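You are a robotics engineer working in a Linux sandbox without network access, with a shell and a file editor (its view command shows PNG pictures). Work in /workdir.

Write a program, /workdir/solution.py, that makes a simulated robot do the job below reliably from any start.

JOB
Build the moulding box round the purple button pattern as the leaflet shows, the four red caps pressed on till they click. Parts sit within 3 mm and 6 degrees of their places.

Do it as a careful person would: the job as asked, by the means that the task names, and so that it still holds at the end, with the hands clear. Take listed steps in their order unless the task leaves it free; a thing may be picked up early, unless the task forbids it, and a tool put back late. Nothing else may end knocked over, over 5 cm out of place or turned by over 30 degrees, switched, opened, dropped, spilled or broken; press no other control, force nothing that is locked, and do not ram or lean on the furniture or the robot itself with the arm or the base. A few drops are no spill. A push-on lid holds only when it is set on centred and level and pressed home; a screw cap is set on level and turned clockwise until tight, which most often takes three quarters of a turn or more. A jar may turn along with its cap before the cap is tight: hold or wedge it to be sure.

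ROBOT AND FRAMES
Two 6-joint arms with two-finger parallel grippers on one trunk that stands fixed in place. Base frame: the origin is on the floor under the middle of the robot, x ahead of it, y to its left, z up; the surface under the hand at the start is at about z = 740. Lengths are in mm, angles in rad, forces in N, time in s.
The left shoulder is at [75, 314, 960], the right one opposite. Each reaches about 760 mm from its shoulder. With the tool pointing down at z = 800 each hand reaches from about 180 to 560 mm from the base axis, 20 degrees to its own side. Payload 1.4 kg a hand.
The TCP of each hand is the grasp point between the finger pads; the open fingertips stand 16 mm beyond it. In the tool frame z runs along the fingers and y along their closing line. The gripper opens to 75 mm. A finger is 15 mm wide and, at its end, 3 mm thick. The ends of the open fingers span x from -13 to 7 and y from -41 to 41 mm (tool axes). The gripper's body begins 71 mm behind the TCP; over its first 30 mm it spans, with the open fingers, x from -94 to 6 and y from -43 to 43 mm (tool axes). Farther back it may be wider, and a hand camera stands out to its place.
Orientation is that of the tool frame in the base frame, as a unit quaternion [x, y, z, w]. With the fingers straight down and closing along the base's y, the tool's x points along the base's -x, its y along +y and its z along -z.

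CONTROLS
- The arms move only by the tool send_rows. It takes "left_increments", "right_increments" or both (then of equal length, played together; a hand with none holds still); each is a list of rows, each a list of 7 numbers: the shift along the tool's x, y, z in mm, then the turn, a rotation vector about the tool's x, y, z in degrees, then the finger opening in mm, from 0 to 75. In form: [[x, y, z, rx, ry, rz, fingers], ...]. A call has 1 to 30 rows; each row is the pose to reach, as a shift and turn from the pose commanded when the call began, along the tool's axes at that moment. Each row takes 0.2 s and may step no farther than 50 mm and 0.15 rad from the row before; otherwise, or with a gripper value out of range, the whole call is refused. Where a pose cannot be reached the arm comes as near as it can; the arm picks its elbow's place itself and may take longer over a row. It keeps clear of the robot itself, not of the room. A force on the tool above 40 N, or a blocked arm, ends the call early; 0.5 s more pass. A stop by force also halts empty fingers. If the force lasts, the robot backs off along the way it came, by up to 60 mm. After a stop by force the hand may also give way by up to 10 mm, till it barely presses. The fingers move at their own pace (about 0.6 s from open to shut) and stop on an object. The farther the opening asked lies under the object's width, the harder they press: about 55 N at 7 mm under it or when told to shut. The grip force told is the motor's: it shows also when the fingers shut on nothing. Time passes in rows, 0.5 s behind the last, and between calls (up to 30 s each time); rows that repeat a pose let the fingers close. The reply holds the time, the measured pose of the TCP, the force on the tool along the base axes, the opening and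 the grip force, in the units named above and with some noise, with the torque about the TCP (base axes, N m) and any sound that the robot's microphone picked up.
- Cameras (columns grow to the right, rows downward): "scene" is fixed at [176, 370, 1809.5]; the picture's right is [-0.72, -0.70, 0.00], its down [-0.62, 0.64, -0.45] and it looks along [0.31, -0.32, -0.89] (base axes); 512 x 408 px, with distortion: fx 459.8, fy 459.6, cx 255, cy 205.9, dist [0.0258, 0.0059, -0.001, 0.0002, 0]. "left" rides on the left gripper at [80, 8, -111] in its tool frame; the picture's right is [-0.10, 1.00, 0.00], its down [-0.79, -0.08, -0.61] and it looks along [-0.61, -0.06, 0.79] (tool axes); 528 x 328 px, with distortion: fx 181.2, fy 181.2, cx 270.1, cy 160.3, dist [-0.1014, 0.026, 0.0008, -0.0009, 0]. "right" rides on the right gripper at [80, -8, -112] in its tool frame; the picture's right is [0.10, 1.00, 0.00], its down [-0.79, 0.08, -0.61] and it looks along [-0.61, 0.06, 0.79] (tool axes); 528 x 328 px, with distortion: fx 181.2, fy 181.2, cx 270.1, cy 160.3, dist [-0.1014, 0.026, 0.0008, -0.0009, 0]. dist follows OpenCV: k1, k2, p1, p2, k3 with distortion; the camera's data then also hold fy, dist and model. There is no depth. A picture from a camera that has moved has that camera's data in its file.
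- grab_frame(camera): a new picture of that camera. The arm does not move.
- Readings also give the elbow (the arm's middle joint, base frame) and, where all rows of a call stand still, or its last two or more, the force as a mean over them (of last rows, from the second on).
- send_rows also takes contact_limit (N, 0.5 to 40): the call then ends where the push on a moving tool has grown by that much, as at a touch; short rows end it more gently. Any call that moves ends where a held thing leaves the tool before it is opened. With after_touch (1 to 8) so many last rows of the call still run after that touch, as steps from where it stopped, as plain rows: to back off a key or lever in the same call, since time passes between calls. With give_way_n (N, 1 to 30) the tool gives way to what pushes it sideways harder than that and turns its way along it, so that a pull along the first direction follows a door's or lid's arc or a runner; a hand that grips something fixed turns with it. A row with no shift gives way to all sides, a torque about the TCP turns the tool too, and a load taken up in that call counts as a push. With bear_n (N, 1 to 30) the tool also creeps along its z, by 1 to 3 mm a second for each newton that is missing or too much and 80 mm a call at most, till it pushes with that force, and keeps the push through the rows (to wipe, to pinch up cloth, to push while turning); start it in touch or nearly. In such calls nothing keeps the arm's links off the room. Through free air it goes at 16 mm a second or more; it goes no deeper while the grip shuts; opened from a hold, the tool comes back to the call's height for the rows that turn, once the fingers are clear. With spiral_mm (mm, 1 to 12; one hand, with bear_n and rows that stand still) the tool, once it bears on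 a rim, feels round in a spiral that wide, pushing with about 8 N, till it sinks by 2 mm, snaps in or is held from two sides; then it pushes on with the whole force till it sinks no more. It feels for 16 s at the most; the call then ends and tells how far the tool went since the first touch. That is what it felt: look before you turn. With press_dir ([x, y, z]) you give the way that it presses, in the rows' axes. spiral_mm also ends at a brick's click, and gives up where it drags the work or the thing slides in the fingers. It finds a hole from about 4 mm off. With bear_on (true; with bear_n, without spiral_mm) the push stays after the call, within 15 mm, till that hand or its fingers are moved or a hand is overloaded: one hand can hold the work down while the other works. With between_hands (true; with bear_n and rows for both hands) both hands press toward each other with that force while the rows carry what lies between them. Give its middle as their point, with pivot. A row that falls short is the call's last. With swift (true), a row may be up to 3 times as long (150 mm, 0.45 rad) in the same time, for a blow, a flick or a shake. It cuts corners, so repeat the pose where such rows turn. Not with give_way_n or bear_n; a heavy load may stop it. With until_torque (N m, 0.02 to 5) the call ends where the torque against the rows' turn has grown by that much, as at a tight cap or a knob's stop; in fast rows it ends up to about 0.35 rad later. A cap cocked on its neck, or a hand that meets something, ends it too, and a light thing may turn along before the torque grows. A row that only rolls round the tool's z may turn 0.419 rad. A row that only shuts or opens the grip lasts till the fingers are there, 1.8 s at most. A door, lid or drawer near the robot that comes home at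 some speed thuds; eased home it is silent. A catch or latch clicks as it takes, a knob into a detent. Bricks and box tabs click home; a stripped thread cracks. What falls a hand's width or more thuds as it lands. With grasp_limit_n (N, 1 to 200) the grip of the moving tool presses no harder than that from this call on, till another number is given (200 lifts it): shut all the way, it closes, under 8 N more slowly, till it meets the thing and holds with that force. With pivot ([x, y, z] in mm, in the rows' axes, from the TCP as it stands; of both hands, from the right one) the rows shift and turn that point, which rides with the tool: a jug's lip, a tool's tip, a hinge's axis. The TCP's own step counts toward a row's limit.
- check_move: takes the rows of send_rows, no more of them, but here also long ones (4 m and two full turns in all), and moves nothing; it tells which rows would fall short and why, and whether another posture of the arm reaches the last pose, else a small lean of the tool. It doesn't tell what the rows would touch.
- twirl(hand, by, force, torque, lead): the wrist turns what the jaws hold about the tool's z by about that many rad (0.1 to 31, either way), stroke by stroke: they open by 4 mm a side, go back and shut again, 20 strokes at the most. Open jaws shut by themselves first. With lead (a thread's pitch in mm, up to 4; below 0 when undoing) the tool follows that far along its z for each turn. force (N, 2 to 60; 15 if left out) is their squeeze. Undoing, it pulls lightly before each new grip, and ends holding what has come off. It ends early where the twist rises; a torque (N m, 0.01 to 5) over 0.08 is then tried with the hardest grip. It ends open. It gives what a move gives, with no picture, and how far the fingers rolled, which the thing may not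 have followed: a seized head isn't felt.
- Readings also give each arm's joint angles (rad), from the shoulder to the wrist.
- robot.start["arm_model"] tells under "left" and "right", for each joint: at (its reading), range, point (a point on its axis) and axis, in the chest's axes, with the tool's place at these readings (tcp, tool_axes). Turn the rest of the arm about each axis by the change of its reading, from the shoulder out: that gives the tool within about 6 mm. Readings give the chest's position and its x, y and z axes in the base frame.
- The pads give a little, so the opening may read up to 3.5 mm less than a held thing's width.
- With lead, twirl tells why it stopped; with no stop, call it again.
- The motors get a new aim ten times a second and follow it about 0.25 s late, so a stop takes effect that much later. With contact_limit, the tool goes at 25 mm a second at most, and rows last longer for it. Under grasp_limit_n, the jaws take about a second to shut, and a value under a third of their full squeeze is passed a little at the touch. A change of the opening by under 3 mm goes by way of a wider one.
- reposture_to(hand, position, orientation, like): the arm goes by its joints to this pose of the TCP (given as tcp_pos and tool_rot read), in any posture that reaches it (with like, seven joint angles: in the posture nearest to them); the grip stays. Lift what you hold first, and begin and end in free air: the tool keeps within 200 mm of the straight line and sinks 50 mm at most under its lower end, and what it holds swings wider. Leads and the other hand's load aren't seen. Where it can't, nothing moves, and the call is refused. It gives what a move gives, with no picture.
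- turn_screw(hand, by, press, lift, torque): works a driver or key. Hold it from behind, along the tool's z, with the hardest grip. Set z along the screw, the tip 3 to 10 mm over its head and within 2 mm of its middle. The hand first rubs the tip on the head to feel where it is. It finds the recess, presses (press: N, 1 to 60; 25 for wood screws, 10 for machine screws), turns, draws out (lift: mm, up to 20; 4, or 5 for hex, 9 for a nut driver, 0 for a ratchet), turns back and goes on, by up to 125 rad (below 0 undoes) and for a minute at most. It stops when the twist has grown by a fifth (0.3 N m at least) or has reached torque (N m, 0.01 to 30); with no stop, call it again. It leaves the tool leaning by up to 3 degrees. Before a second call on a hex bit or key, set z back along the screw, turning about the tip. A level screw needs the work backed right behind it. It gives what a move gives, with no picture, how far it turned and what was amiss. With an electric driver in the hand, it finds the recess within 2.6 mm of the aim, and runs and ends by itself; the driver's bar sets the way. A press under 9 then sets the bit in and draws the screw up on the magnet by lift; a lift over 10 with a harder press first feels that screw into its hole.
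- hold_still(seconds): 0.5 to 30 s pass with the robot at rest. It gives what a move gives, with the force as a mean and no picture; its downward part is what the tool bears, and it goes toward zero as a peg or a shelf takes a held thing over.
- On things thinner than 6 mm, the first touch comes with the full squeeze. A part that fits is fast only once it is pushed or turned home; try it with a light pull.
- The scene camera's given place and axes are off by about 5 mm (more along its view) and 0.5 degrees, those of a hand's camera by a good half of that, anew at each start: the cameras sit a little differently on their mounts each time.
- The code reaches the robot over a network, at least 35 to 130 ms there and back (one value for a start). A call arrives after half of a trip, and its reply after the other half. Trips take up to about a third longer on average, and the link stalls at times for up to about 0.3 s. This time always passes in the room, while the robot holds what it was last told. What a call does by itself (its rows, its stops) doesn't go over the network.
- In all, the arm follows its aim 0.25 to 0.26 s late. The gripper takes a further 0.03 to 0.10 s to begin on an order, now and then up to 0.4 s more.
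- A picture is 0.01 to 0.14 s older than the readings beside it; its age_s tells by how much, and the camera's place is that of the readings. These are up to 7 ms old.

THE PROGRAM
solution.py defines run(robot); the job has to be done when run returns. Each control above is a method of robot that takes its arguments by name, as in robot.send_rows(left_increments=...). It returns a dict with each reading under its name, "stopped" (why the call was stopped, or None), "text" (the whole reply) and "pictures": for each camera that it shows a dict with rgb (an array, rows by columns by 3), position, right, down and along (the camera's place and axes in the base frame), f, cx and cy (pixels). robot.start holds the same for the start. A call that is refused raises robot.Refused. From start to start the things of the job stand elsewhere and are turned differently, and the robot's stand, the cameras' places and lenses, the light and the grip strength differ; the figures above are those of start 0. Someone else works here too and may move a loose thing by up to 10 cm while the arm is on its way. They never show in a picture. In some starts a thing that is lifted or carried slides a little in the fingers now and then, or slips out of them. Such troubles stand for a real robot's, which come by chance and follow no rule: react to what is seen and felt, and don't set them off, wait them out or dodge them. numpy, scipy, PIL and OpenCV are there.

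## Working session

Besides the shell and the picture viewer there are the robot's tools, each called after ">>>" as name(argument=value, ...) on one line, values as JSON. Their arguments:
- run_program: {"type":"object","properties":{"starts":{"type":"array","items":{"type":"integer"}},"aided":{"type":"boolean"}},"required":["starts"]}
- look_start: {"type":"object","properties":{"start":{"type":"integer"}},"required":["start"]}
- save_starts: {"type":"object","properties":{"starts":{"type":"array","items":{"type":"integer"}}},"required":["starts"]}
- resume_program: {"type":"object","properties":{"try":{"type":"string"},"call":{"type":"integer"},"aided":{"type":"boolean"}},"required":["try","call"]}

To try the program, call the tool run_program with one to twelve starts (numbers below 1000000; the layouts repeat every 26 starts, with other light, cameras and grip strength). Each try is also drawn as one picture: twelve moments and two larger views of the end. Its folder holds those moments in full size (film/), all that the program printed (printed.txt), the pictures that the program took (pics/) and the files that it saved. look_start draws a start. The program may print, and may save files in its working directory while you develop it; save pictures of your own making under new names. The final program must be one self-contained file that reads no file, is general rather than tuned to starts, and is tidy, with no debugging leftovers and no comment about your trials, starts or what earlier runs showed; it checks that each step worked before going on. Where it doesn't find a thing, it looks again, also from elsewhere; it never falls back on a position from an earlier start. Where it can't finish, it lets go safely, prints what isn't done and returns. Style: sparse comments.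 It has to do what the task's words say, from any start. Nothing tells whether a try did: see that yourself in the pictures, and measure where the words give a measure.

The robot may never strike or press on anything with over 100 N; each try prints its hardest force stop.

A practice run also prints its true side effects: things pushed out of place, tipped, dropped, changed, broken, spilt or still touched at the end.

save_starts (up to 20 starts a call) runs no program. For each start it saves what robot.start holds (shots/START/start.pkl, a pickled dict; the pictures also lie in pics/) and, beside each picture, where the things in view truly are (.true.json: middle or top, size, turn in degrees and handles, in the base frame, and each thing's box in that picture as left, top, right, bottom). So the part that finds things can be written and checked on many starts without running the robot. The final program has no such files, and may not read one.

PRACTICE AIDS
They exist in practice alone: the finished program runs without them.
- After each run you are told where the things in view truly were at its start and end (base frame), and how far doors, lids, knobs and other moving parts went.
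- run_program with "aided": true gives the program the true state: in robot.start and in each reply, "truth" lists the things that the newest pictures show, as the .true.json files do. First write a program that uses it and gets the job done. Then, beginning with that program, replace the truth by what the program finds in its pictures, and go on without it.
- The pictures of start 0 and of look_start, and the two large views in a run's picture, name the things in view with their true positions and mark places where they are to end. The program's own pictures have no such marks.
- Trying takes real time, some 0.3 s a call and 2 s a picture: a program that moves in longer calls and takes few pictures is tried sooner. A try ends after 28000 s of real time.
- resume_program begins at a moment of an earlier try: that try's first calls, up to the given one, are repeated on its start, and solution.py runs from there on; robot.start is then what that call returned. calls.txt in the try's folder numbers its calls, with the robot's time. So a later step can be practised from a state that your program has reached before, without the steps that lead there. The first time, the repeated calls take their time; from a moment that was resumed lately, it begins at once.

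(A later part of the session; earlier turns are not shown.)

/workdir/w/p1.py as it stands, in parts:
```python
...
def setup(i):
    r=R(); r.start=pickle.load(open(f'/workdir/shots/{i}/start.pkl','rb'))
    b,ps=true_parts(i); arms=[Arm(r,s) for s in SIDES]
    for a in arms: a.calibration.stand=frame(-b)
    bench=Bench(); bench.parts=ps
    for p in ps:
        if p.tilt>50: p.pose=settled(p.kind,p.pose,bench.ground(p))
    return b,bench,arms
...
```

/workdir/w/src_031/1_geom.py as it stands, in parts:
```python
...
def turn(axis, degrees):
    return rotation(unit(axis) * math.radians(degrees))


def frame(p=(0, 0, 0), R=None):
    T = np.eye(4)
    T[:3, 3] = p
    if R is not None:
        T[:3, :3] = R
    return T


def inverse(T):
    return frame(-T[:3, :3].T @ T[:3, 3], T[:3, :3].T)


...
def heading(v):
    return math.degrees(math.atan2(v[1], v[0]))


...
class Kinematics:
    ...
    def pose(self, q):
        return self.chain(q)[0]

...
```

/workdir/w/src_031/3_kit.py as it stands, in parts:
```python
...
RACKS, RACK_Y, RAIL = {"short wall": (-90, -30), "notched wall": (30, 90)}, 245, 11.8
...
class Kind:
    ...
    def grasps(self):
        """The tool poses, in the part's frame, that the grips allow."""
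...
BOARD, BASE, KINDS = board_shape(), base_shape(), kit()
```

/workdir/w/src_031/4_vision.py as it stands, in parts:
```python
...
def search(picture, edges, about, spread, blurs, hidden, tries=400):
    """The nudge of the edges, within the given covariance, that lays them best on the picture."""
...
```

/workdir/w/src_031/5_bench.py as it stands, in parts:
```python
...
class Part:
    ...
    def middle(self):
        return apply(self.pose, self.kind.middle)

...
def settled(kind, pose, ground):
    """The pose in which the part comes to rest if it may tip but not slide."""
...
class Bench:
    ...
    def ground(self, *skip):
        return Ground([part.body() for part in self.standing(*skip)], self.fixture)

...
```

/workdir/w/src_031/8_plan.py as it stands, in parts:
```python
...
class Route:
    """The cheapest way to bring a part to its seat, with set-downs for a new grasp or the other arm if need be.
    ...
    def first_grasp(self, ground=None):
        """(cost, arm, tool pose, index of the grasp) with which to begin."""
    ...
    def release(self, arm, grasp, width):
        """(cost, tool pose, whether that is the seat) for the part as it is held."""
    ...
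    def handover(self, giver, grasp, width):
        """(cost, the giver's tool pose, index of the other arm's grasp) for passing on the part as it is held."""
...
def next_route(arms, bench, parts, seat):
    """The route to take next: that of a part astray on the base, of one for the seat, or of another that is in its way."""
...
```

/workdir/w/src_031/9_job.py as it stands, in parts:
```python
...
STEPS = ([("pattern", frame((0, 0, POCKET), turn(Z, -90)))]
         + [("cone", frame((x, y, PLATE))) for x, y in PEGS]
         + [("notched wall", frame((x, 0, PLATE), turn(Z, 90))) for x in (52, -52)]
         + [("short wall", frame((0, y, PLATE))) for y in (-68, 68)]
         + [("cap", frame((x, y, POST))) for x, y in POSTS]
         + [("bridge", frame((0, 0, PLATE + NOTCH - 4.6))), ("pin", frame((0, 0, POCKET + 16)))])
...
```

View /workdir/runs/031_start148/film.png

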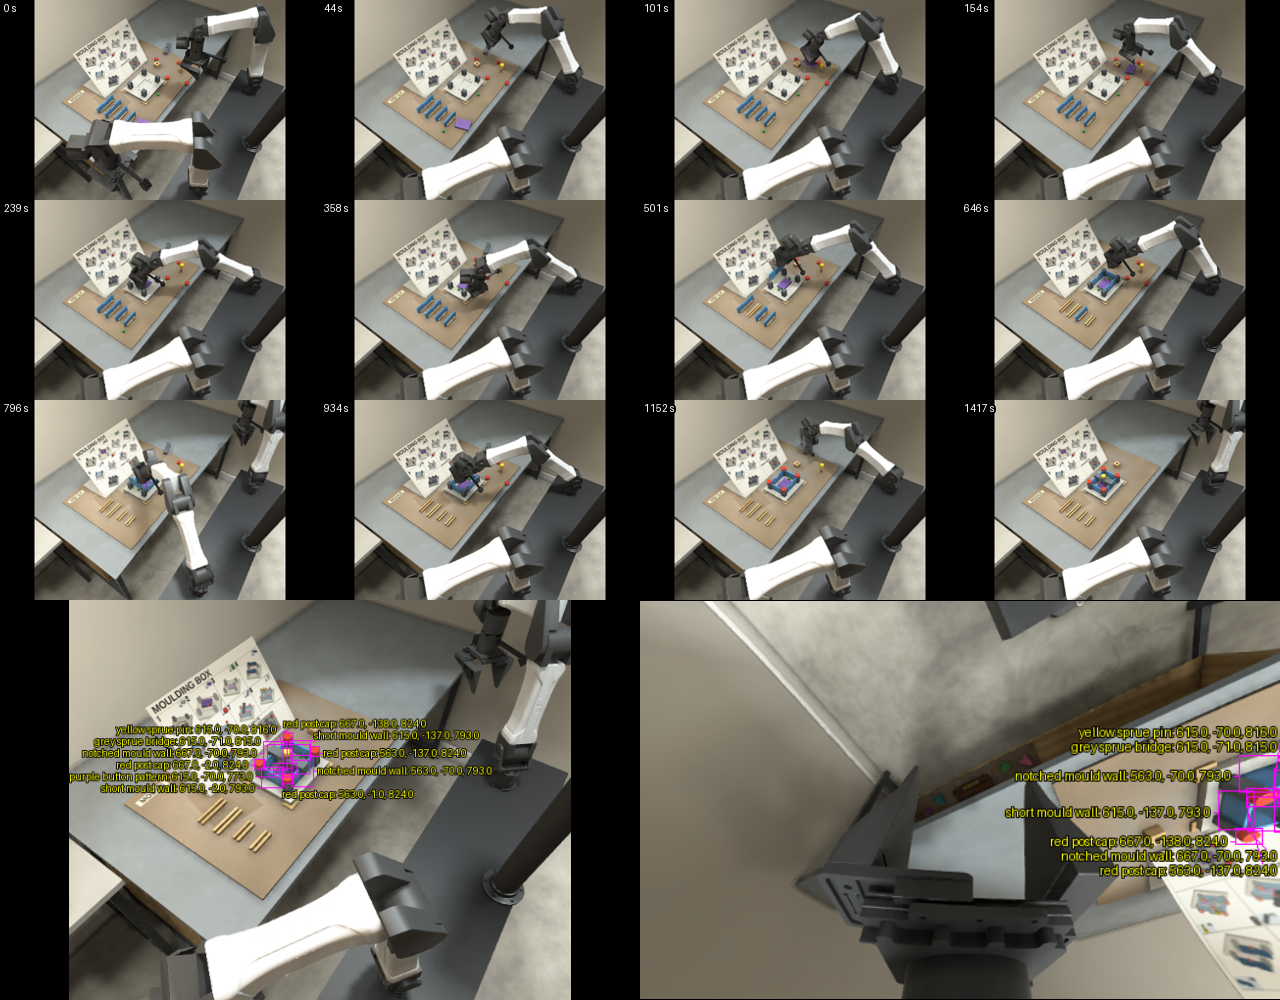

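```bash
cd /workdir; python3 - <<'E'
import glob,re,collections
sl=collections.Counter(); dr=collections.Counter(); ft=collections.Counter(); n=0
for f in sorted(glob.glob('runs/*/trace.txt')):
    s=open(f).read()
    if 'TOSS' in s: continue
    cur=None; n+=1
    for l in s.split('\n'):
        m=re.search(r'FETCH (.*?) (left|right)',l)
        if m: cur=m.group(1); ft[cur]+=1
        if 'SLID' in l: sl[cur]+=1
        if 'DROPPED' in l: dr[cur]+=1; print(f,l)
print(n,ft,sl,dr)
E
```

```text
runs/019_start45/trace.txt [2587 3784s] DROPPED short wall [-99.6  285.5   29.26]
runs/021_start64/trace.txt [209 366s] DROPPED notched wall [ 92.33 203.96  82.71]
runs/021_start70/trace.txt [271 566s] DROPPED notched wall [ 45.76  88.63 169.95]
runs/021_start70/trace.txt [669 1614s] DROPPED notched wall [ 35.76 314.3   81.33]
runs/029_start112/trace.txt [48 77s] DROPPED pattern [-151.91   57.4    47.6 ]
runs/029_start121/trace.txt [437 565s] DROPPED bridge [-14.86  -0.8   99.29]
runs/029_start124/trace.txt [471 649s] DROPPED bridge [ 125.05 -306.79  170.14]
92 Counter({'cap': 219, 'cone': 181, 'notched wall': 130, 'pattern': 124, 'short wall': 102, 'bridge': 60, 'pin': 42}) Counter({'pattern': 61, 'cap': 35, 'notched wall': 23, 'cone': 17, 'short wall': 17, 'bridge': 6}) Counter({'notched wall': 3, 'bridge': 2, 'short wall': 1, 'pattern': 1})
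```

```bash
cd /workdir; cat src/5_bench.py; cat w/dev.py w/p4.py w/p1.py
```

```text
# ---------------------------------------------------------------- the bench

class Part:
    """A part's pose, the pictures that have shown it there, and whether that is enough to grasp it by."""

    def __init__(self, kind, pose=None):
        self.kind, self.seat, self.relief = kind, None, 0.0
        self.put(pose)

    def put(self, pose):
        self.pose, self.sightings, self.sure = pose, [], False

    @property
    def middle(self):
        return apply(self.pose, self.kind.middle)

    def body(self, marked=False):
        return Body(self.kind.shape, self.pose, marked)


def varied(kind, pose, nudges):
    """The pose nudged about the part's middle in several ways."""
    motions = np.tile(np.eye(4), (len(nudges), 1, 1))
    middle = apply(pose, kind.middle)
    motions[:, :3, :3] = Rotation.from_rotvec(nudges[:, 3:]).as_matrix()
    motions[:, :3, 3] = middle + nudges[:, :3] - motions[:, :3, :3] @ middle
    return motions @ pose


def dropped(kind, poses, ground):
    poses = poses.copy()
    poses[..., 2, 3] += ground.lift(placed(poses, kind.points))
    return poses


def settled(kind, pose, ground):
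    """The pose in which the part comes to rest if it may tip but not slide."""
    a = np.arange(16) * math.pi / 8
    tips = np.vstack([np.zeros(6), np.c_[np.zeros((16, 3)), np.cos(a), np.sin(a), 0 * a]])
    for degrees in (5, 2, 0.7):
        for _ in range(9):
            options = dropped(kind, varied(kind, pose, tips * math.radians(degrees)), ground)
            best = np.argmin(options[:, 2, :3] @ kind.middle + options[:, 2, 3] + 0.01 * tips.any(1))
            pose = options[best]
            if best == 0:
                break
    up = pose[:3, np.abs(pose[2, :3]).argmax()]
    if angle(up, Z * up[2]) < 1.3:
        pose = dropped(kind, varied(kind, pose, np.r_[0, 0, 0, rotvec(swing(up, Z * up[2]))][None])[0], ground)
    return pose


def racked(kind, pose):
    """The pose squared up in the rack that the part stands in; None if it stands in none."""
    for (x, _), spin in itertools.product(RAILS, kind.spins) if kind.name in RACKS else ():
        rack = frame((x, np.clip(pose[1, 3], RACK_Y - 95, RACK_Y + 95), 0), turn(Z, 90)) @ spin
        if norm(gap(pose, rack)[:3]) < 5 and norm(gap(pose, rack)[3:]) < 0.2:
            return rack
    return None


def over_base(place, margin=0):
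    return bool((np.abs(place[:2]) < np.add((85, 100), margin)).all())


def find_base(picture):
    """A rough frame of the base in the robot's, from the colours of the plate, the racked walls and the board."""
    light, board = picture.features[..., 0], picture.coloured("board")
    blue = np.clip((np.median(picture.warm) - picture.warm - 0.25) * 3, 0, 1)
    white = np.clip((light - cv2.GaussianBlur(light, (0, 0), 25)) * 4, -1, 1)
    around = [(x, y, 0) for x in range(-180, 120, 30) for y in range(-350, 351, 50) if abs(x) > 100 or abs(y) > 110]
    clues = [(blue, 3.0, [(x, RACK_Y + y, 38) for x, _ in RAILS for y in range(-40, 41, 16)]),
             (white, 1.0, [(x, y, PLATE) for x in range(-75, 76, 25) for y in range(-90, 91, 30)]),
             (-white, 0.7, [(x, y, 55) for x, y in POSTS]), (board, 1.0, around)]
    places = np.array(list(itertools.product(range(360, 760, 10), range(-300, 301, 10), [BENCH_LEVEL])))
    images = [cv2.GaussianBlur(image, (0, 0), 2) for image, _, _ in clues]
    options = []
    for degrees in range(-24, 25, 6):
        score = np.full(len(places), -abs(degrees) / 200)
        for image, (_, weight, points) in zip(images, clues):
            uv = picture.pixels(places[:, None] + np.array(points) @ turn(Z, degrees).T)
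            score += weight * (sample(image, uv) * picture.inside(uv)).mean(1)
        options.append((score.max(), degrees, score.argmax()))
    _, degrees, best = max(options)
    return frame(places[best], turn(Z, degrees))


class Bench:
    """What is known of the things on the bench."""

    def __init__(self):
        counts = {"pattern": 1, "cone": 2, "cap": 4, "bridge": 1, "pin": 1}
        self.parts = [Part(KINDS[name]) for name, count in counts.items() for _ in range(count)]
        self.parts += [Part(KINDS[name], frame((x, RACK_Y, 0), turn(Z, 90))) for name in RACKS for x in RACKS[name]]
        self.fixture = Ground([Body(BOARD), Body(BASE)])

    def standing(self, *skip):
        return [part for part in self.parts if part.pose is not None and part not in skip]

    def bodies(self, *skip):
        return [Body(BOARD), Body(BASE)] + [part.body() for part in self.standing(*skip)]

    def ground(self, *skip):
        return Ground([part.body() for part in self.standing(*skip)], self.fixture)

    def register(self, picture, spread, base_only=False):
        """Fit the picture's camera to the board and the base."""
        bodies = self.bodies()
        bodies[0].marked, bodies[1].marked = not base_only, True
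        doubt = 180 * math.sqrt(spread[3:, 3:].trace() + spread[:3, :3].trace() / max(picture.pose[2, 3], 150) ** 2)
        doubt *= picture.focal[0] / 180
        searches = (WIDE, NARROW) if doubt > 6 else (NARROW,) if doubt > 2.5 else ()
        return Fit([(picture, bodies, picture.robot)], picture.pose[:3, 3], spread, (4, 3, 2)[not searches:], searches)

    def white_balance(self, picture, before):
        """Gains that give the board its known colour, if enough of it shows."""
        uv = picture.grid(16).reshape(-1, 2)
        _, body, stuff, _ = cast(picture.pose[:3, 3], picture.rays(uv), self.bodies() + picture.robot)
        seen = sample(picture.raw, uv)[(body >= 0) & (stuff == STUFF.index("board"))]
        seen = seen[(seen.max(1) < 250) & (seen.min(1) > 25)]
        if len(seen) < 25:
            return before
        gains = np.array(COLOURS["board"]) / np.median(seen / seen.sum(1, keepdims=True), axis=0)
        return gains / gains.mean()

    def patches(self, part, place, pictures):
        others = self.bodies(part)
        return [Patch(p, part.kind, place, others) for p in pictures if p.inside(p.pixels(place), -10)]

    def shows(self, picture, part):
        """Shares of the part's silhouette in which the picture has its colour, and has not."""
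        return sum((patch.tally(part.pose) for patch in self.patches(part, part.middle, [picture])), np.zeros(2))

    def blobs(self, picture, kind):
        """Pixels in the middle of spots of a part's colour that nothing known accounts for."""
        bodies = self.bodies() + picture.robot
        mask = np.uint8(picture.coloured(kind.colour))
        if kind.colour == "grey":
            stuff, light = picture.stuff(bodies), picture.features[..., 0]
            dark = np.uint8(light < cv2.medianBlur(np.uint8(light * 36), 51) / 36 - 0.12)
            tinted, pale = (cv2.erode(np.uint8(made_of(stuff, *names)), np.ones((7, 7)))
                            for names in (("board", "wood", "blue", "purple"), ("table", "plate")))
            mask = cv2.morphologyEx(mask & (tinted | pale & dark), cv2.MORPH_OPEN, np.ones((3, 3)))
        _, labels, stats, _ = cv2.connectedComponentsWithStats(mask)
        for label in 1 + np.argsort(-stats[1:, 4])[:40]:
            uv = RNG.permutation(np.argwhere(labels == label))[:50, ::-1].astype(float)
            eye, rays = picture.pose[:3, 3], picture.rays(uv)
            depth, body, stuff, _ = cast(eye, rays, bodies)
            new = (body >= 0) & ~made_of(stuff, kind.colour, "paper", "finger")
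            if new.mean() > 0.3:
                behind = np.median(eye + rays[new] * depth[new, None], axis=0)
                area = stats[label, 4] * new.mean() / np.linalg.norm(picture.slopes(behind), 2) ** 2
                if area > 0.2 * kind.radius ** 2 and behind[0] < 300 and abs(behind[1]) < 600:
                    yield uv[new].mean(0), min(max(behind[2], 0), PLATE)

    def guesses(self, part, picture, uv, level, pictures):
        """The resting poses near a spot that match the silhouettes in all pictures, best first."""
        kind, ground = part.kind, self.ground(part)
        options = []
        for rest in kind.rests:
            height = -((kind.points - kind.middle) @ rest[2]).min()
            place = picture.on_level(uv, level + height)
            patches = self.patches(part, place, pictures)
            if not patches:
                continue
            spins = [0] if kind.round and abs(rest[2, 2]) > 0.9 else range(0, 360 if kind.round else 180, 15)
            atop = picture.on_level(uv, POST + height)
            poses = np.array([frame(at, turn(Z, a) @ rest) @ frame(-kind.middle)
                              for at in [place] + [atop] * over_base(atop) for a in spins])
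            for rounds in range(7):
                poses = dropped(kind, poses, ground)
                poses = poses[np.argsort(-sum(patch.scores(poses) for patch in patches))[:3]]
                if rounds in (2, 4):
                    poses = np.array([settled(kind, pose, ground) for pose in poses])
                sigma = np.array([1, 1, 0, 0, 0, 0.7 / kind.radius]) * kind.radius / 3 * 0.6 ** rounds
                poses = np.vstack([varied(kind, pose, np.vstack([np.zeros(6), RNG.normal(size=(14, 6)) * sigma]))
                                   for pose in poses])
            pose = settled(kind, poses[0], ground)
            tallies = np.array([patch.tally(pose) for patch in patches])
            matches = tallies[:, 0].max() > 0.2 and tallies[:, 0].sum() > 2.5 * tallies[:, 1].sum()
            score = sum(patch.scores(pose[None])[0] for patch in patches)
            options.append((matches * max(score, 0) * (1.15 if rest[2, 2] > 0.9 else 1), len(options), pose))
        best = max(options, default=[0])[0]
        poses = [pose for score, k, pose in sorted(options, reverse=True) if best > 0 and (score > 0.7 * best or k == 0)]
        lying = [pose for pose in poses if kind.round and abs(pose[2, 2]) < 0.5][:1]
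        return poses + [settled(kind, varied(kind, pose, math.pi * np.eye(6)[5:])[0], ground) for pose in lying]

    def discover(self, pictures):
        """Look in these pictures for the parts whose places aren't known."""
        found = {}
        for picture, kind in itertools.product(pictures, KINDS.values()):
            missing = [part for part in self.parts if part.kind is kind and part.pose is None]
            for uv, level in self.blobs(picture, kind) if missing else ():
                poses = self.guesses(missing[0], picture, uv, level, pictures)
                if poses:
                    part = missing.pop(0)
                    part.put(poses[0])
                    part.relief, found[part] = 0.0, poses
                    note('found', kind.name, part.middle, angle(poses[0][:3, 2], Z))  #dbg
                    if not missing:
                        break
        for part, poses in found.items():
            self.identify(part, poses, pictures)

    def sighting(self, part, picture):
        """A picture with all else that stands in it."""
        return picture, self.bodies(part) + picture.robot

    def measure(self, part, sightings, spread, searches=()):
        """Fit the part's edges; its pose is taken over if they agree."""
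        fit = Fit([(picture, [part.body(True)], others) for picture, others in sightings], part.middle, spread,
                  (4, 3, 2), searches)
        if fit.quality > 0.5:
            before, part.pose = part.pose, fit.motion @ part.pose
            if part.kind.round:
                part.pose[:3, :3] = swing(before[:3, 2], part.pose[:3, 2]) @ before[:3, :3]
        return fit

    def measure_resting(self, part, sightings, doubt, searches=()):
        """Fit a loose part in a pose in which it can rest."""
        rack = racked(part.kind, part.pose)
        if rack is not None:
            part.pose = rack
            return self.measure(part, sightings, spread_of((0.8, 1.5 * doubt, 0.3), (0.3, 1, 0.6)), searches)
        fit = self.measure(part, sightings, spread_of((doubt, doubt, 0.6), (2, 2, 2 * doubt)), searches)
        rest = settled(part.kind, part.pose, self.ground(part))
        if fit.quality > 0.5 and angle(rest[:3, 2], part.pose[:3, 2]) < 5 and abs(rest[2, 3] - part.pose[2, 3]) < 3:
            part.pose, level = rest, np.abs(rest[2, :3]).max() > 0.9999
            fit = self.measure(part, sightings, spread_of((2, 2, 0.15 if level else 0.6), (0.3, 0.3, 3) if level else 2))
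        return fit

    def identify(self, part, poses, pictures):
        """Of some guesses at a part's pose, take the one whose edges show best in the pictures."""
        part.put(poses[0])
        sightings = [self.sighting(part, p) for p in pictures if p.fitted and p.inside(p.pixels(part.middle), -10)]
        sightings = sorted(sightings, key=lambda s: len(Edges(s[0], [part.body(True)] + s[1]).uv))[-3:]
        options = []
        stages = [(3, (), True), (6, (WIDE, NARROW), True), (3, (NARROW, NARROW), False), (9, (WIDE, NARROW), True),
                  (8, (WIDE, NARROW), False)]
        for doubt, searches, resting in stages if len(sightings) > 1 else stages[:2 * len(sightings)]:
            for rank, pose in enumerate(poses):
                part.pose = pose
                if resting:
                    fit, odd = self.measure_resting(part, sightings, doubt, searches), 0.0
                else:
                    fit = self.measure(part, sightings, spread_of(doubt, 15), searches)
                    odd = 0.07 + 0.04 * abs(self.ground(part).lift(apply(part.pose, part.kind.points)))
                showing = [s for s, share in zip(sightings, fit.shares) if share > 0.55]
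                merit = fit.closeness * bool(showing) - 0.01 * (rank + doubt) - 0.08 * (part.pose[2, 2] < 0.7) - odd
                options.append((merit, len(options), part.pose, showing))
                note('  identify', part.kind.name, doubt, merit, np.array(fit.shares), part.middle, angle(part.pose[:3, 2], Z))  #dbg
            if max(options)[0] > 0.62:
                break
        part.put(poses[0])
        if options and max(options)[0] > 0.35:
            merit, _, part.pose, part.sightings = max(options)
            part.sure = len(part.sightings) > 1 and merit > 0.55 and part.pose[2, 2] > 0.7

    def read_relief(self, part, picture):
        """Turn the pattern end for end if its relief says so."""
        if part.kind.name == "pattern" and part.pose[2, 2] > 0.8:
            part.relief += relief_evidence(picture, part.pose)
            note('relief', part.relief)  #dbg
            if part.relief < 0:
                part.pose, part.relief = part.pose @ frame(R=turn(Z, 180)), -part.relief

    def locate(self, part, picture, doubt=5.0):
        """Measure a part anew, with the earlier pictures unless it has shifted since. False if it isn't there."""
        before, sighting, options = part.pose, self.sighting(part, picture), []
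        for earlier, searches in [(part.sightings[-2:], ())] + [([], (WIDE, NARROW)[doubt < 3:])] * 3:
            part.pose = before
            share = self.measure_resting(part, earlier + [sighting], doubt, searches).shares[-1]
            options.append((share + 0.15 * (not searches), len(options), part.pose, earlier + [sighting]))
            note('locate', part.kind.name, len(earlier), share, deg(gap(part.pose, before)), part.middle, angle(part.pose[:3, 2], Z))  #dbg
            if max(options)[0] > 0.85:
                break
        if max(options)[0] > 0.68:
            part.pose, part.sightings = max(options)[2:]
            self.read_relief(part, picture)
            return True
        part.pose = before
        pro, con = self.shows(picture, part)
        note('  colour', pro, con)  #dbg
        return bool(part.sightings) and con < max(0.15, pro / 2)

    def gone(self, part, pictures):
        pro, con = np.mean([self.shows(picture, part) for picture in pictures], axis=0)
        return con > 0.4 and con > 2 * pro

    def review(self, picture):
        """Check the loose parts against a new picture, and look in it for those that have been moved."""
        for part in self.standing():
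            if part.seat is None and self.gone(part, [picture]):
                note('gone', part.kind.name, part.middle)  #dbg
                part.put(None)
        self.discover([picture])

    def reconsider(self, part, pictures):
        """Take a part's pose afresh from close pictures of the place where it was."""
        place, level = part.middle, apply(part.pose, part.kind.points)[:, 2].min()
        poses = self.guesses(part, pictures[0], pictures[0].pixels(place), level, pictures)
        if not self.gone(part, pictures):
            poses.append(part.pose)
        if poses:
            self.identify(part, poses, pictures)
        else:
            part.put(None)
        self.discover(pictures)
import pickle, sys, time, glob, json, os
sys.path.insert(0,'/workdir/w')
for f in sorted(glob.glob('/workdir/src/[1-9x]*_*.py'), key=lambda f: f.replace('x_log', '8x')):
    if '/ex' not in f: exec(compile(open(f).read(),f,'exec'))
np.set_printoptions(precision=2,suppress=True,linewidth=200)
def shots(run):
    L=pickle.load(open(f'/workdir/runs/{run}/log.pkl','rb')); out=[]
    K={h:Kinematics(L[0]['arm_model'][h],L[0]['chest position']) for h in SIDES}
    mount={h:inverse(K[h].pose(K[h].joints_of(L[0],h)))@Picture(L[0]['pictures'][h]).read for h in SIDES}
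    for r in L:
        if 'time_s' in r: last=r
        for c,d in r['pictures'].items():
            p=Picture(d); p.cam=c; p.reply=last; p.tag=r['tag']; p.truth=r.get('truth'); p.data=d
            if c!='scene': p.width=last[c+'_width']; p.mount=mount[c]; p.kin=K[c]; p.q=K[c].joints_of(last,c); p.qc=r.get('qc',{}).get(c)
            out.append(p)
    return out
def overlay(p,bodies,s=3,at=None,half=60,gamma=0.8,flip=True):
    E=Edges(p,bodies,2); off,ok=E.find(p,2)
    im=cv2.resize((255*(np.clip(p.raw,0,255)/255)**gamma).astype(np.uint8)[:,:,::-1],None,fx=s,fy=s,interpolation=cv2.INTER_CUBIC)
    for i,(u,t) in enumerate(zip(E.uv,E.tangent)):
        c=(0,255,0) if ok[i] and abs(off[i])<0.7 else (0,0,255)
        a,b=((u+0.5+k*0.5*t)*s-0.5 for k in (-1,1))
        cv2.line(im,tuple(int(v*16) for v in a),tuple(int(v*16) for v in b),c,1,cv2.LINE_AA,4)
    if at is not None: im=cv2.getRectSubPix(im,(2*half*s,2*half*s),tuple(float(round(v)) for v in p.pixels(np.array(at,float))*s))
    return im[::-1,::-1].copy() if flip and p.size[0]>520 else im
from mont import mont
LAY=pickle.load(open('/workdir/w/layouts.pkl','rb'))
def origin_of(th): return np.array(min([t['centre'] for t in th if 'notched' in t['name']]))-[30,245,24]
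def kind_of(name):
    n=name.split()
    return KINDS.get(n[-1]) or (KINDS[n[0]+' wall'] if n[-1]=='wall' else None)
def true_parts(i):
    th=LAY[i%26]; b=origin_of(th); out=[]
    for t in th:
        k=kind_of(t['name'])
        if k is None: continue
        c=np.array(t['centre'])-b; R=turn(Z,t['yaw']+(90 if k.name=='bridge' else 0)); h=k.shape.corners[:,2].max()/2
        if t['tilt']>50: R=turn(Z,40*i)@turn(X,90)
        elif t['tilt']>10: R=turn(X if abs(c[1])>360 else -Y,t['tilt'])
        p=Part(k,frame(c,R)@frame((0,0,-h))); p.tilt=t['tilt']; out.append(p)
    return b,out
class Run:
    def __init__(self,name):
        self.log,self.kept=pickle.load(open(f'/workdir/runs/{name}/log.pkl','rb')); self.name=name
        self.first=0
        for f in glob.glob(f'/workdir/runs/{name}/first_*'): self.first=int(f.split('_')[-1])
    def pic(self,n):
        k=self.kept.get(n); r=self.log[n-self.first][2]; d=list(r['pictures'].values())[0]
        if k is None: return Picture(d)
        p=Picture(d,k['balance'] if k['balance'] is not None else (1,1,1)); p.pose=k['pose']; p.k=k; p.truth=r.get('truth')
        if k['side']:
            p.tool=k.get('true_tool',k['tool']); p.robot=[Body(hand_shape(round(2*k['opening'])),p.tool)]
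            p.held=k['held'] and Body(KINDS[k['held'][0]].shape,p.tool@k['held'][1],True)
        else: p.held=None
        p.parts=[Body(KINDS[n].shape,T,True) for n,T,s in k['parts'] if T is not None]
        p.names=[n for n,T,s in k['parts'] if T is not None]
        return p
    def view(self,n,s=3,half=70,at=None,over=True,hand=False):
        p=self.pic(n)
        if n not in self.kept: return cv2.resize(np.uint8(p.raw)[:,:,::-1],None,fx=s,fy=s)
        B=[Body(BOARD,marked=True),Body(BASE,marked=True)]+p.parts+[Body(b.shape,b.pose,hand) for b in p.robot]+([p.held] if p.held else [])
        if at is None and half: at=apply(p.tool,[0,0,22])
        if over: im=overlay(p,B,s,at,half)
        else:
            im=cv2.resize((255*(np.clip(p.raw,0,255)/255)**0.8).astype(np.uint8)[:,:,::-1],None,fx=s,fy=s,interpolation=cv2.INTER_CUBIC)
            if at is not None: im=cv2.getRectSubPix(im,(2*half*s,2*half*s),tuple(float(round(v)) for v in p.pixels(np.array(at,float))*s))
            im=im[::-1,::-1].copy() if p.size[0]>520 else im
        cv2.putText(im,str(n),(4,16),0,0.6,(0,255,255),2); return im
exec(open('/workdir/w/p1.py').read().split("if __name__")[0])
for k in KINDS.values():
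    t=time.process_time(); g=k.grasps; print(k.name,len(g.poses),[(w,int((g.widths==w).sum())) for w in np.unique(g.widths)],round(time.process_time()-t,1))
rng=np.random.default_rng(int(sys.argv[1]))
for trial in range(int(sys.argv[2])):
    i=int(rng.integers(26)); b,bench,arms=setup(i); k=int(rng.choice([3,3,4,5,6])); name,seat=STEPS[k]
    for nm,st in STEPS[:k]:
        for p in [p for p in bench.parts if p.kind.name==nm and p.seat is None][:1]: p.pose=p.seat=st
    p=rng.choice([p for p in bench.parts if p.kind.name==name and p.seat is None])
    at=p.middle+np.r_[rng.choice([-1,1])*rng.uniform(15,45),rng.uniform(-120,30),0]
    p.pose=settled(p.kind,frame(at,turn(Z,90+rng.normal()*15)@turn(X,rng.choice([-90,90])))@frame(-p.kind.middle),bench.ground(p))
    t=time.process_time(); line=f'lay {i} {b[:2]} {name} at {p.middle} tilt {angle(p.pose[:3,2],Z):.0f} top {heading(p.pose[:3,2]):.0f}: '
    if len(sys.argv)>3 and trial not in map(int,sys.argv[3:]): continue
    line=f'{trial} '+line; r=next_route(arms,bench,[p],seat)
    if r is None: print(line,'NO ROUTE',np.array([takings(a,p,bench.ground(p))[1].min() for a in arms])); continue
    cost,arm,T,g=r.first_grasp(); G,W=r.kind.grasps[:2]; P=T@inverse(G[g])
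    line+=f'[{cost:.1f}] {r.part is p} w{W[g]:.1f} {desc(arm,T)} tw {angle(P[:3,0],r.part.pose[:3,0]):.0f} -> '
    c,tool,final=r.release(arm,G[g],W[g]); c2,tool2,j=r.handover(arm,G[g],W[g]); P=tool@inverse(G[g])
    line+=f'release {c:.1f} {final} {P[:3,3]} tilt {angle(P[:3,2],Z):.0f}; pass {c2:.1f}'
    if j is not None:
        o=arms[arm is arms[0]]; line+=f' {desc(arm,tool2)} w{W[j]} {desc(o,tool2@inverse(G[g])@G[j])}'; c,tool,final=r.release(o,G[j],W[j]); line+=f' -> {c:.1f} {final} {(tool@inverse(G[j]))[:3,3]}'
    print(line,round(time.process_time()-t),flush=True)
exec(open('/workdir/w/dev.py').read())
class R: pass
def seats():
    q=turn(Z,90)
    return ([('pattern',frame((0,0,POCKET),turn(Z,-90)))]+[('cone',frame((x,y,PLATE))) for x,y in PEGS]
      +[('notched wall',frame((x,0,PLATE),q)) for x in (52,-52)]+[('short wall',frame((0,y,PLATE))) for y in (-68,68)]
      +[('cap',frame((x,y,POST))) for x,y in POSTS]+[('bridge',frame((0,0,PLATE+NOTCH-4.6))),('pin',frame((0,0,POCKET+16)))])
def setup(i):
    r=R(); r.start=pickle.load(open(f'/workdir/shots/{i}/start.pkl','rb'))
    b,ps=true_parts(i); arms=[Arm(r,s) for s in SIDES]
    for a in arms: a.calibration.stand=frame(-b)
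    bench=Bench(); bench.parts=ps
    for p in ps:
        if p.tilt>50: p.pose=settled(p.kind,p.pose,bench.ground(p))
    return b,bench,arms
def desc(arm,T):
    q=arm.rough_joints(T); return f"{arm.side[0]} lean {angle(T[:3,2],-Z):.0f} bend {q[2]-.24:.2f} j4 {q[4]-1.57:.2f} j5 {q[5]:.2f}"
if __name__=='__main__':
  for i in map(int,sys.argv[1:]):
    b,bench,arms=setup(i); print('== layout',i,b); t=time.process_time()
    for name,seat in seats():
        c=[p for p in bench.parts if p.kind.name==name and p.seat is None]
        if not c: continue
        line=f'{name:12s} '; worst=0
        for hop in range(5):
            r=next_route(arms,bench,c,seat)
            if r is None: p=c[0]; line+=f'NO ROUTE at {p.middle} take {[takings(a,p,bench.ground(p))[1].min() for a in arms]} seat {Route(arms,p,bench.ground(p),seat).direct.min(1)}'; worst=99; break
            cost,arm,T,g=r.first_grasp(); p=r.part; worst=max(worst,cost)
            G,W=p.kind.grasps[:2]; P=T@inverse(G[g]); H=squeezed(p.kind,inverse(nudged(T,RNG.normal(size=6)*[.7,.7,.7,.017,.017,.017]))@p.pose,G[g]); out=r.release(arm,inverse(H),W[g]); out=out[1:] if np.isfinite(out[0]) else None
            line+=f'[{cost:.1f}] {p.kind.name} w{W[g]:.0f} {desc(arm,T)} rock {angle(P[:3,2],p.pose[:3,2]):.0f} tw {0 if p.kind.round else angle(P[:3,0],p.pose[:3,0]):.0f} -> '
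            if out is None: line+='NO RELEASE'; worst=99; break
            P=out[0]@H; line+=desc(arm,out[0])
            if out[1]: line+=f' up {P[2,3]-seat[2,3]:.0f} tilt {angle(P[:3,2],Z):.0f}'; break
            line+=f' PARK {P[:3,3]} {heading(P[:3,0]):.0f} tilt {angle(P[:3,2],Z):.0f}\n             '; p.pose=settled(p.kind,P,bench.ground(p))
        p.pose=p.seat=seat
        if worst>6 or hop or len(sys.argv)<4 or 'wall' in name: print(line,flush=True)
    print('cpu',round(time.process_time()-t))
```

```bash
cd /workdir; cat src/2_shapes.py
```

```text
# ---------------------------------------------------------------- shapes

COLOURS = {
    "table": (158, 155, 149), "board": (170, 143, 115), "wood": (205, 165, 108), "plate": (235, 224, 206),
    "paper": (240, 229, 210), "post": (102, 101, 99), "steel": (145, 139, 130), "finger": (48, 46, 44),
    "red": (230, 72, 58), "green": (82, 160, 75), "yellow": (240, 200, 55), "blue": (95, 142, 188),
    "purple": (168, 124, 196), "grey": (120, 121, 121), "hole": (25, 25, 25),
}
STUFF = list(COLOURS)
PALETTE = np.array(list(COLOURS.values()), float)


def made_of(stuff, *names):
    return np.isin(stuff, [STUFF.index(name) for name in names])


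class Solid:
    """The convex hull of some points. Only marked solids are matched against pictures."""

    def __init__(self, points, stuff, marked=True):
        hull = ConvexHull(points)
        points = np.asarray(points, float)
        same = np.abs(hull.equations[:, None] - hull.equations).max(-1) < 1e-5
        first, face = np.unique(same.argmax(1), return_inverse=True)
        self.planes = hull.equations[first]
        self.corners = points[hull.vertices]
        edges = [(*np.delete(hull.simplices[i], k), face[i], face[n])
                 for i, row in enumerate(hull.neighbors) for k, n in enumerate(row) if face[i] < face[n]]
        edges = np.array(edges)
        self.ends, self.faces = points[edges[:, :2]], self.planes[edges[:, 2:]]
        self.stuff, self.marked = STUFF.index(stuff), marked
        self.centre = (self.corners.min(0) + self.corners.max(0)) / 2
        self.radius = np.linalg.norm(self.corners - self.centre, axis=1).max()

    def skin(self, spacing):
        """Points about evenly spread over the corners, edges and faces."""
        points = [self.corners]
        points += [np.linspace(a, b, math.ceil(norm(b - a) / spacing) + 1) for a, b in self.ends]
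        grid = np.stack(np.meshgrid(*map(np.arange, self.corners.min(0), self.corners.max(0), [spacing] * 3)), -1)
        grid = grid.reshape(-1, 3)
        height = grid @ self.planes[:, :3].T + self.planes[:, 3]
        under = (height.max(1) < 0) & (height.max(1) > -spacing)
        points.append((grid - height.max(1)[:, None] * self.planes[height.argmax(1), :3])[under])
        points = np.vstack(points)
        return points[np.sort(np.unique(np.round(points / (0.7 * spacing)), axis=0, return_index=True)[1])]


def box(x, y, z, stuff, bevel=0.0, marked=True):
    corners = np.array(list(itertools.product(x, y, z)), float)
    inward = np.sign(corners.mean(0) - corners) * bevel
    return Solid(np.vstack([corners + inward * (1 - axis) for axis in np.eye(3)]), stuff, marked)


def lathe(profile, stuff, at=(0, 0, 0), facets=24, marked=True):
    a = np.arange(facets) * 2 * math.pi / facets
    grow = 1 + (1 - math.cos(math.pi / facets)) * 2 / 3
    rings = [np.c_[r * grow * np.cos(a), r * grow * np.sin(a), z + 0 * a] for r, z in profile]
    return Solid(np.vstack(rings) + at, stuff, marked)


class Shape:
    """A rigid union of convex solids."""

    def __init__(self, solids):
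        self.solids = solids
        self.centres = np.array([s.centre for s in solids])
        self.radii = np.array([s.radius for s in solids])
        self.stuffs = np.array([s.stuff for s in solids])
        self.corners = np.vstack([s.corners for s in solids])
        marked = [s for s in solids if s.marked]
        self.ends = np.vstack([s.ends for s in marked] + [np.zeros((0, 2, 3))])
        self.faces = np.vstack([s.faces for s in marked] + [np.zeros((0, 2, 4))])
        self.owner = np.repeat([i for i, s in enumerate(solids) if s.marked], [len(s.ends) for s in marked]).astype(int)

    def cast(self, origin, rays):
        """Distance, solid and surface normal of each unit ray's first hit."""
        depth, which, normal = np.full(len(rays), np.inf), np.zeros(len(rays), int), np.zeros((len(rays), 3))
        offset = self.centres - origin
        along = rays @ offset.T
        near = ((offset ** 2).sum(1) - along ** 2 < self.radii ** 2) & (along > -self.radii)
        for k in np.flatnonzero(near.any(0)):
            rows, planes = np.flatnonzero(near[:, k]), self.solids[k].planes
            slope = rays[rows] @ planes[:, :3].T
            slope[np.abs(slope) < 1e-9] = 1e-9
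            t = -(planes[:, :3] @ origin + planes[:, 3]) / slope
            entries = np.where(slope < 0, t, -np.inf)
            entry = entries.max(1)
            hit = (entry < np.where(slope > 0, t, np.inf).min(1)) & (entry > 0) & (entry < depth[rows])
            rows = rows[hit]
            depth[rows], which[rows], normal[rows] = entry[hit], k, planes[entries[hit].argmax(1), :3]
        return depth, which, normal

    def outline(self, eye):
        """Edges that are silhouettes or sharp creases from this point of view."""
        front = self.faces[:, :, :3] @ eye + self.faces[:, :, 3] > 0
        sharp = (self.faces[:, 0, :3] * self.faces[:, 1, :3]).sum(1) < 0.5
        keep = (front[:, 0] != front[:, 1]) | (front[:, 0] & sharp)
        return self.ends[keep], self.owner[keep]

    def clearance(self, points, reach):
        """A lower bound on each point's distance from the shape; negative inside, reach at most."""
        result = np.full(len(points), float(reach))
        apart = (points ** 2).sum(1)[:, None] - 2 * points @ self.centres.T + (self.centres ** 2).sum(1)
        near = apart < (self.radii + reach) ** 2
        for k in np.flatnonzero(near.any(0)):
            rows, planes = np.flatnonzero(near[:, k]), self.solids[k].planes
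            result[rows] = np.minimum(result[rows], (points[rows] @ planes[:, :3].T + planes[:, 3]).max(1))
        return result


class Body:
    def __init__(self, shape, pose=np.eye(4), marked=False):
        self.shape, self.pose, self.marked = shape, pose, marked

    def moved(self, motion):
        return Body(self.shape, motion @ self.pose, self.marked)


class Ground:
    """A height map of the bench, in 1 mm cells."""

    CORNER, SIZE = np.array([-400, -640]), (780, 1240)
    MARGINS = (0, 2, 4, 7, 12, 22)

    def __init__(self, bodies, under=None):
        self.height = np.full(self.SIZE, TABLE, np.float32) if under is None else under.height.copy()
        for body in bodies:
            for solid in body.shape.solids:
                self.stamp(solid, body.pose)

    def stamp(self, solid, pose):
        corners = apply(pose, solid.corners)[:, :2] - self.CORNER
        low = np.clip(np.floor(corners.min(0)), 0, self.SIZE).astype(int)
        high = np.clip(np.ceil(corners.max(0)) + 1, 0, self.SIZE).astype(int)
        x, y = np.arange(low[0], high[0])[:, None] + self.CORNER[0], np.arange(low[1], high[1]) + self.CORNER[1]
        top, bottom = np.full(high - low, np.inf), np.full(high - low, -np.inf)
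        for a, b, c, d in solid.planes @ inverse(pose):
            c = c if abs(c) > 1e-6 else 1e-6
            level = (0.01 - a * x - b * y - d) / c
            top, bottom = (np.minimum(top, level), bottom) if c > 0 else (top, np.maximum(bottom, level))
        cells = self.height[low[0]:high[0], low[1]:high[1]]
        np.maximum(cells, np.where(top >= bottom, top, TABLE), out=cells)

    def grown(self):
        maps = [self.height]
        for step in np.diff(self.MARGINS):
            maps.append(cv2.dilate(maps[-1], cv2.getStructuringElement(cv2.MORPH_ELLIPSE, (2 * step + 1,) * 2)))
        return np.stack(maps, -1).reshape(-1, len(maps))

    def shrunk(self):
        return cv2.erode(self.height, np.ones((3, 3))).ravel()

    def cells(self, points):
        ij = np.clip((points[..., :2] - self.CORNER + 0.5).astype(int), 0, np.subtract(self.SIZE, 1))
        return ij[..., 0] * self.SIZE[1] + ij[..., 1]

    def clearance(self, points):
        """How far each point is from what stands on the bench, 24 mm at most."""
        above = points[..., 2:].astype(np.float32) - self.grown[self.cells(points)]
        return np.minimum(above, np.float32(self.MARGINS) * 1.05 + 0.9).max(-1)

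    def lift(self, points):
        """How far each set of points must rise, or may sink, to rest on the bench."""
        return (self.shrunk[self.cells(points)] - points[..., 2]).max(-1)


def placed(poses, points):
    """The points as each of a stack of poses puts them."""
    return points @ np.swapaxes(poses[..., :3, :3], -1, -2) + poses[..., None, :3, 3]
```

```bash
cd /workdir; nproc; cat > w/p6.py <<'E'
exec(open('/workdir/w/p1.py').read().split("if __name__")[0])
def case(n):
    rng=np.random.default_rng(n); i=int(rng.integers(26)); b,bench,arms=setup(i)
    k=int(rng.choice([0,0,0,3,3,4,4,5,6,11,11,11] if n<1000 else [1,2,7,8,9,10,12])); name,seat=STEPS[k]
    for nm,st in STEPS[:k]:
        for p in [p for p in bench.parts if p.kind.name==nm and p.seat is None][:1]: p.pose=p.seat=st
    c=[p for p in bench.parts if p.kind.name==name and p.seat is None]
    if not c: return None
    p=rng.choice(c); s=np.clip(rng.uniform(-0.2,1.2),0,1)
    at=p.middle*(1-s)+seat[:3,3]*s+np.r_[rng.normal(size=2)*22,0]
    yaw=(heading(p.pose[:3,0]) if s<0.5 else heading(seat[:3,0]))+rng.normal()*25
    roll=rng.choice([-90,90]) if name in RACKS else rng.choice([0,0,90,-90,180])
    p.pose=frame(at,turn(Z,yaw)@turn(X,roll+rng.normal()*8))@frame(-p.kind.middle); g=bench.ground(p)
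    for _ in range(3): p.pose=settled(p.kind,p.pose,g)
    return i,b,bench,arms,p,seat
def grasps_of(r): return getattr(r,'grasps',r.kind.grasps)
def trial(n):
    c=case(n)
    if not c: return None
    i,b,bench,arms,p0,seat=c; t=time.process_time(); ok=False
    line=f'{n} lay {i} {b[:2]} {p0.kind.name} at {p0.middle.round()} up {p0.pose[2,:3].round(2)} yaw {heading(p0.pose[:3,0]):.0f}: '
    for hop in range(7):
        r=next_route(arms,bench,[p0],seat)
        if r is None: line+='NO ROUTE'; break
        p=r.part; cost,arm,T,g=r.first_grasp(); G,W=grasps_of(r)[:2]; line+=f'[{cost:.0f}] {"" if p is p0 else p.kind.name} w{W[g]:.0f}{"*"*int(g>=len(p.kind.grasps.poses))} {arm.side[0]} '
        for a in range(4):
            c,tool,final=r.release(arm,G[g],W[g])
            if c>Route.DEAR and (not p.kind.round if hasattr(r,'grasps') else p.kind.name in RACKS):
                c2,tool2,j=r.handover(arm,G[g],W[g])
                if c2<c: arm,g=arms[arm is arms[0]],j; line+=f'pass w{W[g]:.0f} '; continue
            break
        if not np.isfinite(c): line+='NO RELEASE'; break
        if final: ok=True; line+='OK'; break
        p.pose=settled(p.kind,tool@inverse(G[g]),bench.ground(p)); line+=f'down {p.middle.round()} {p.pose[2,:3].round(1)} | '
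    return ok,p0.kind.name,line+f' {time.process_time()-t:.0f}s'
if __name__=='__main__':
    import multiprocessing as mp
    ns=eval(sys.argv[1]); out=[]
    with mp.Pool(int(os.environ.get('J',3))) as pool:
        for o in pool.imap(trial,ns):
            if o:
                out.append(o)
                if not o[0] or len(sys.argv)>2: print(o[2],flush=True)
    for k in KINDS: print(k,sum(o[0] for o in out if o[1]==k),'/',sum(o[1]==k for o in out),end='; ')
E
export OMP_NUM_THREADS=1 OPENBLAS_NUM_THREADS=1; time python3 w/p6.py "range(60)"
```

```text
2
8 lay 18 [615. -70.] notched wall at [ 28. 134.  21.] up [ 0.23  0.96 -0.18] yaw -100: NO ROUTE 1s
9 lay 10 [515. 130.] bridge at [  55. -259.    9.] up [ 0.  0. -1.] yaw -135: NO ROUTE 1s
11 lay 3 [515. -70.] pattern at [-67.  -1.  47.] up [0. 1. 0.] yaw -10: NO ROUTE 1s
13 lay 23 [565. -20.] bridge at [21.  1. 59.] up [ 0.17 -0.88  0.44] yaw 33: NO ROUTE 1s
17 lay 19 [565.  80.] bridge at [ 108. -350.   15.] up [-0.  1.  0.] yaw -160: NO ROUTE 1s
21 lay 7 [515.  30.] bridge at [-10. -93.  35.] up [ 0. -1. -0.] yaw -1: NO ROUTE 1s
24 lay 9 [565. -20.] notched wall at [63. 89. 54.] up [-0.85 -0.53 -0.01] yaw 80: NO ROUTE 1s
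25 lay 13 [515. -70.] pattern at [-162.   77.   27.] up [0. 1. 0.] yaw -73: NO ROUTE 0s
28 lay 17 [565.  80.] bridge at [ -5. -12.  74.] up [-0.02  0.22 -0.98] yaw 7: NO ROUTE 1s
29 lay 24 [565. -20.] pattern at [-77.  20.  46.] up [-0.5  -0.   -0.87] yaw -93: NO ROUTE 1s
31 lay 14 [515. -70.] bridge at [ 103. -338.   15.] up [-0. -1.  0.] yaw -73: NO ROUTE 0s
36 lay 9 [565. -20.] pattern at [-105. -181.   27.] up [-0.  1. -0.] yaw -178: NO ROUTE 0s
39 lay 25 [565. -20.] notched wall at [15. 90. 24.] up [-0.16 -0.98 -0.1 ] yaw 60: NO ROUTE 1s
42 lay 2 [515.  30.] bridge at [  51. -166.   34.] up [ 0.29  0.96 -0.01] yaw -140: NO ROUTE 0s
44 lay 17 [565.  80.] pattern at [-121.  180.    8.] up [ 0.  0. -1.] yaw -62: NO ROUTE 2s
46 lay 13 [515. -70.] bridge at [ 100. -306.    9.] up [-0.  0. -1.] yaw -149: NO ROUTE 1s
48 lay 3 [515. -70.] notched wall at [ 72. 121.  36.] up [-0.54  0.84  0.  ] yaw 63: NO ROUTE 1s
51 lay 9 [565. -20.] bridge at [  73. -232.   45.] up [-0.57  0.   -0.82] yaw -93: NO ROUTE 1s
53 lay 19 [565.  80.] pattern at [ -8. -37.  49.] up [ 0.43 -0.15  0.89] yaw -112: NO ROUTE 1s
54 lay 8 [565. 130.] pattern at [-45.  65.  94.] up [-0.09 -0.99 -0.07] yaw -103: NO ROUTE 1s
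pattern 4 / 11; cone 0 / 0; notched wall 16 / 20; short wall 13 / 13; cap 0 / 0; bridge 7 / 16; pin 0 / 0; 
real	1m6.559s
user	2m8.450s
sys	0m1.894s
```

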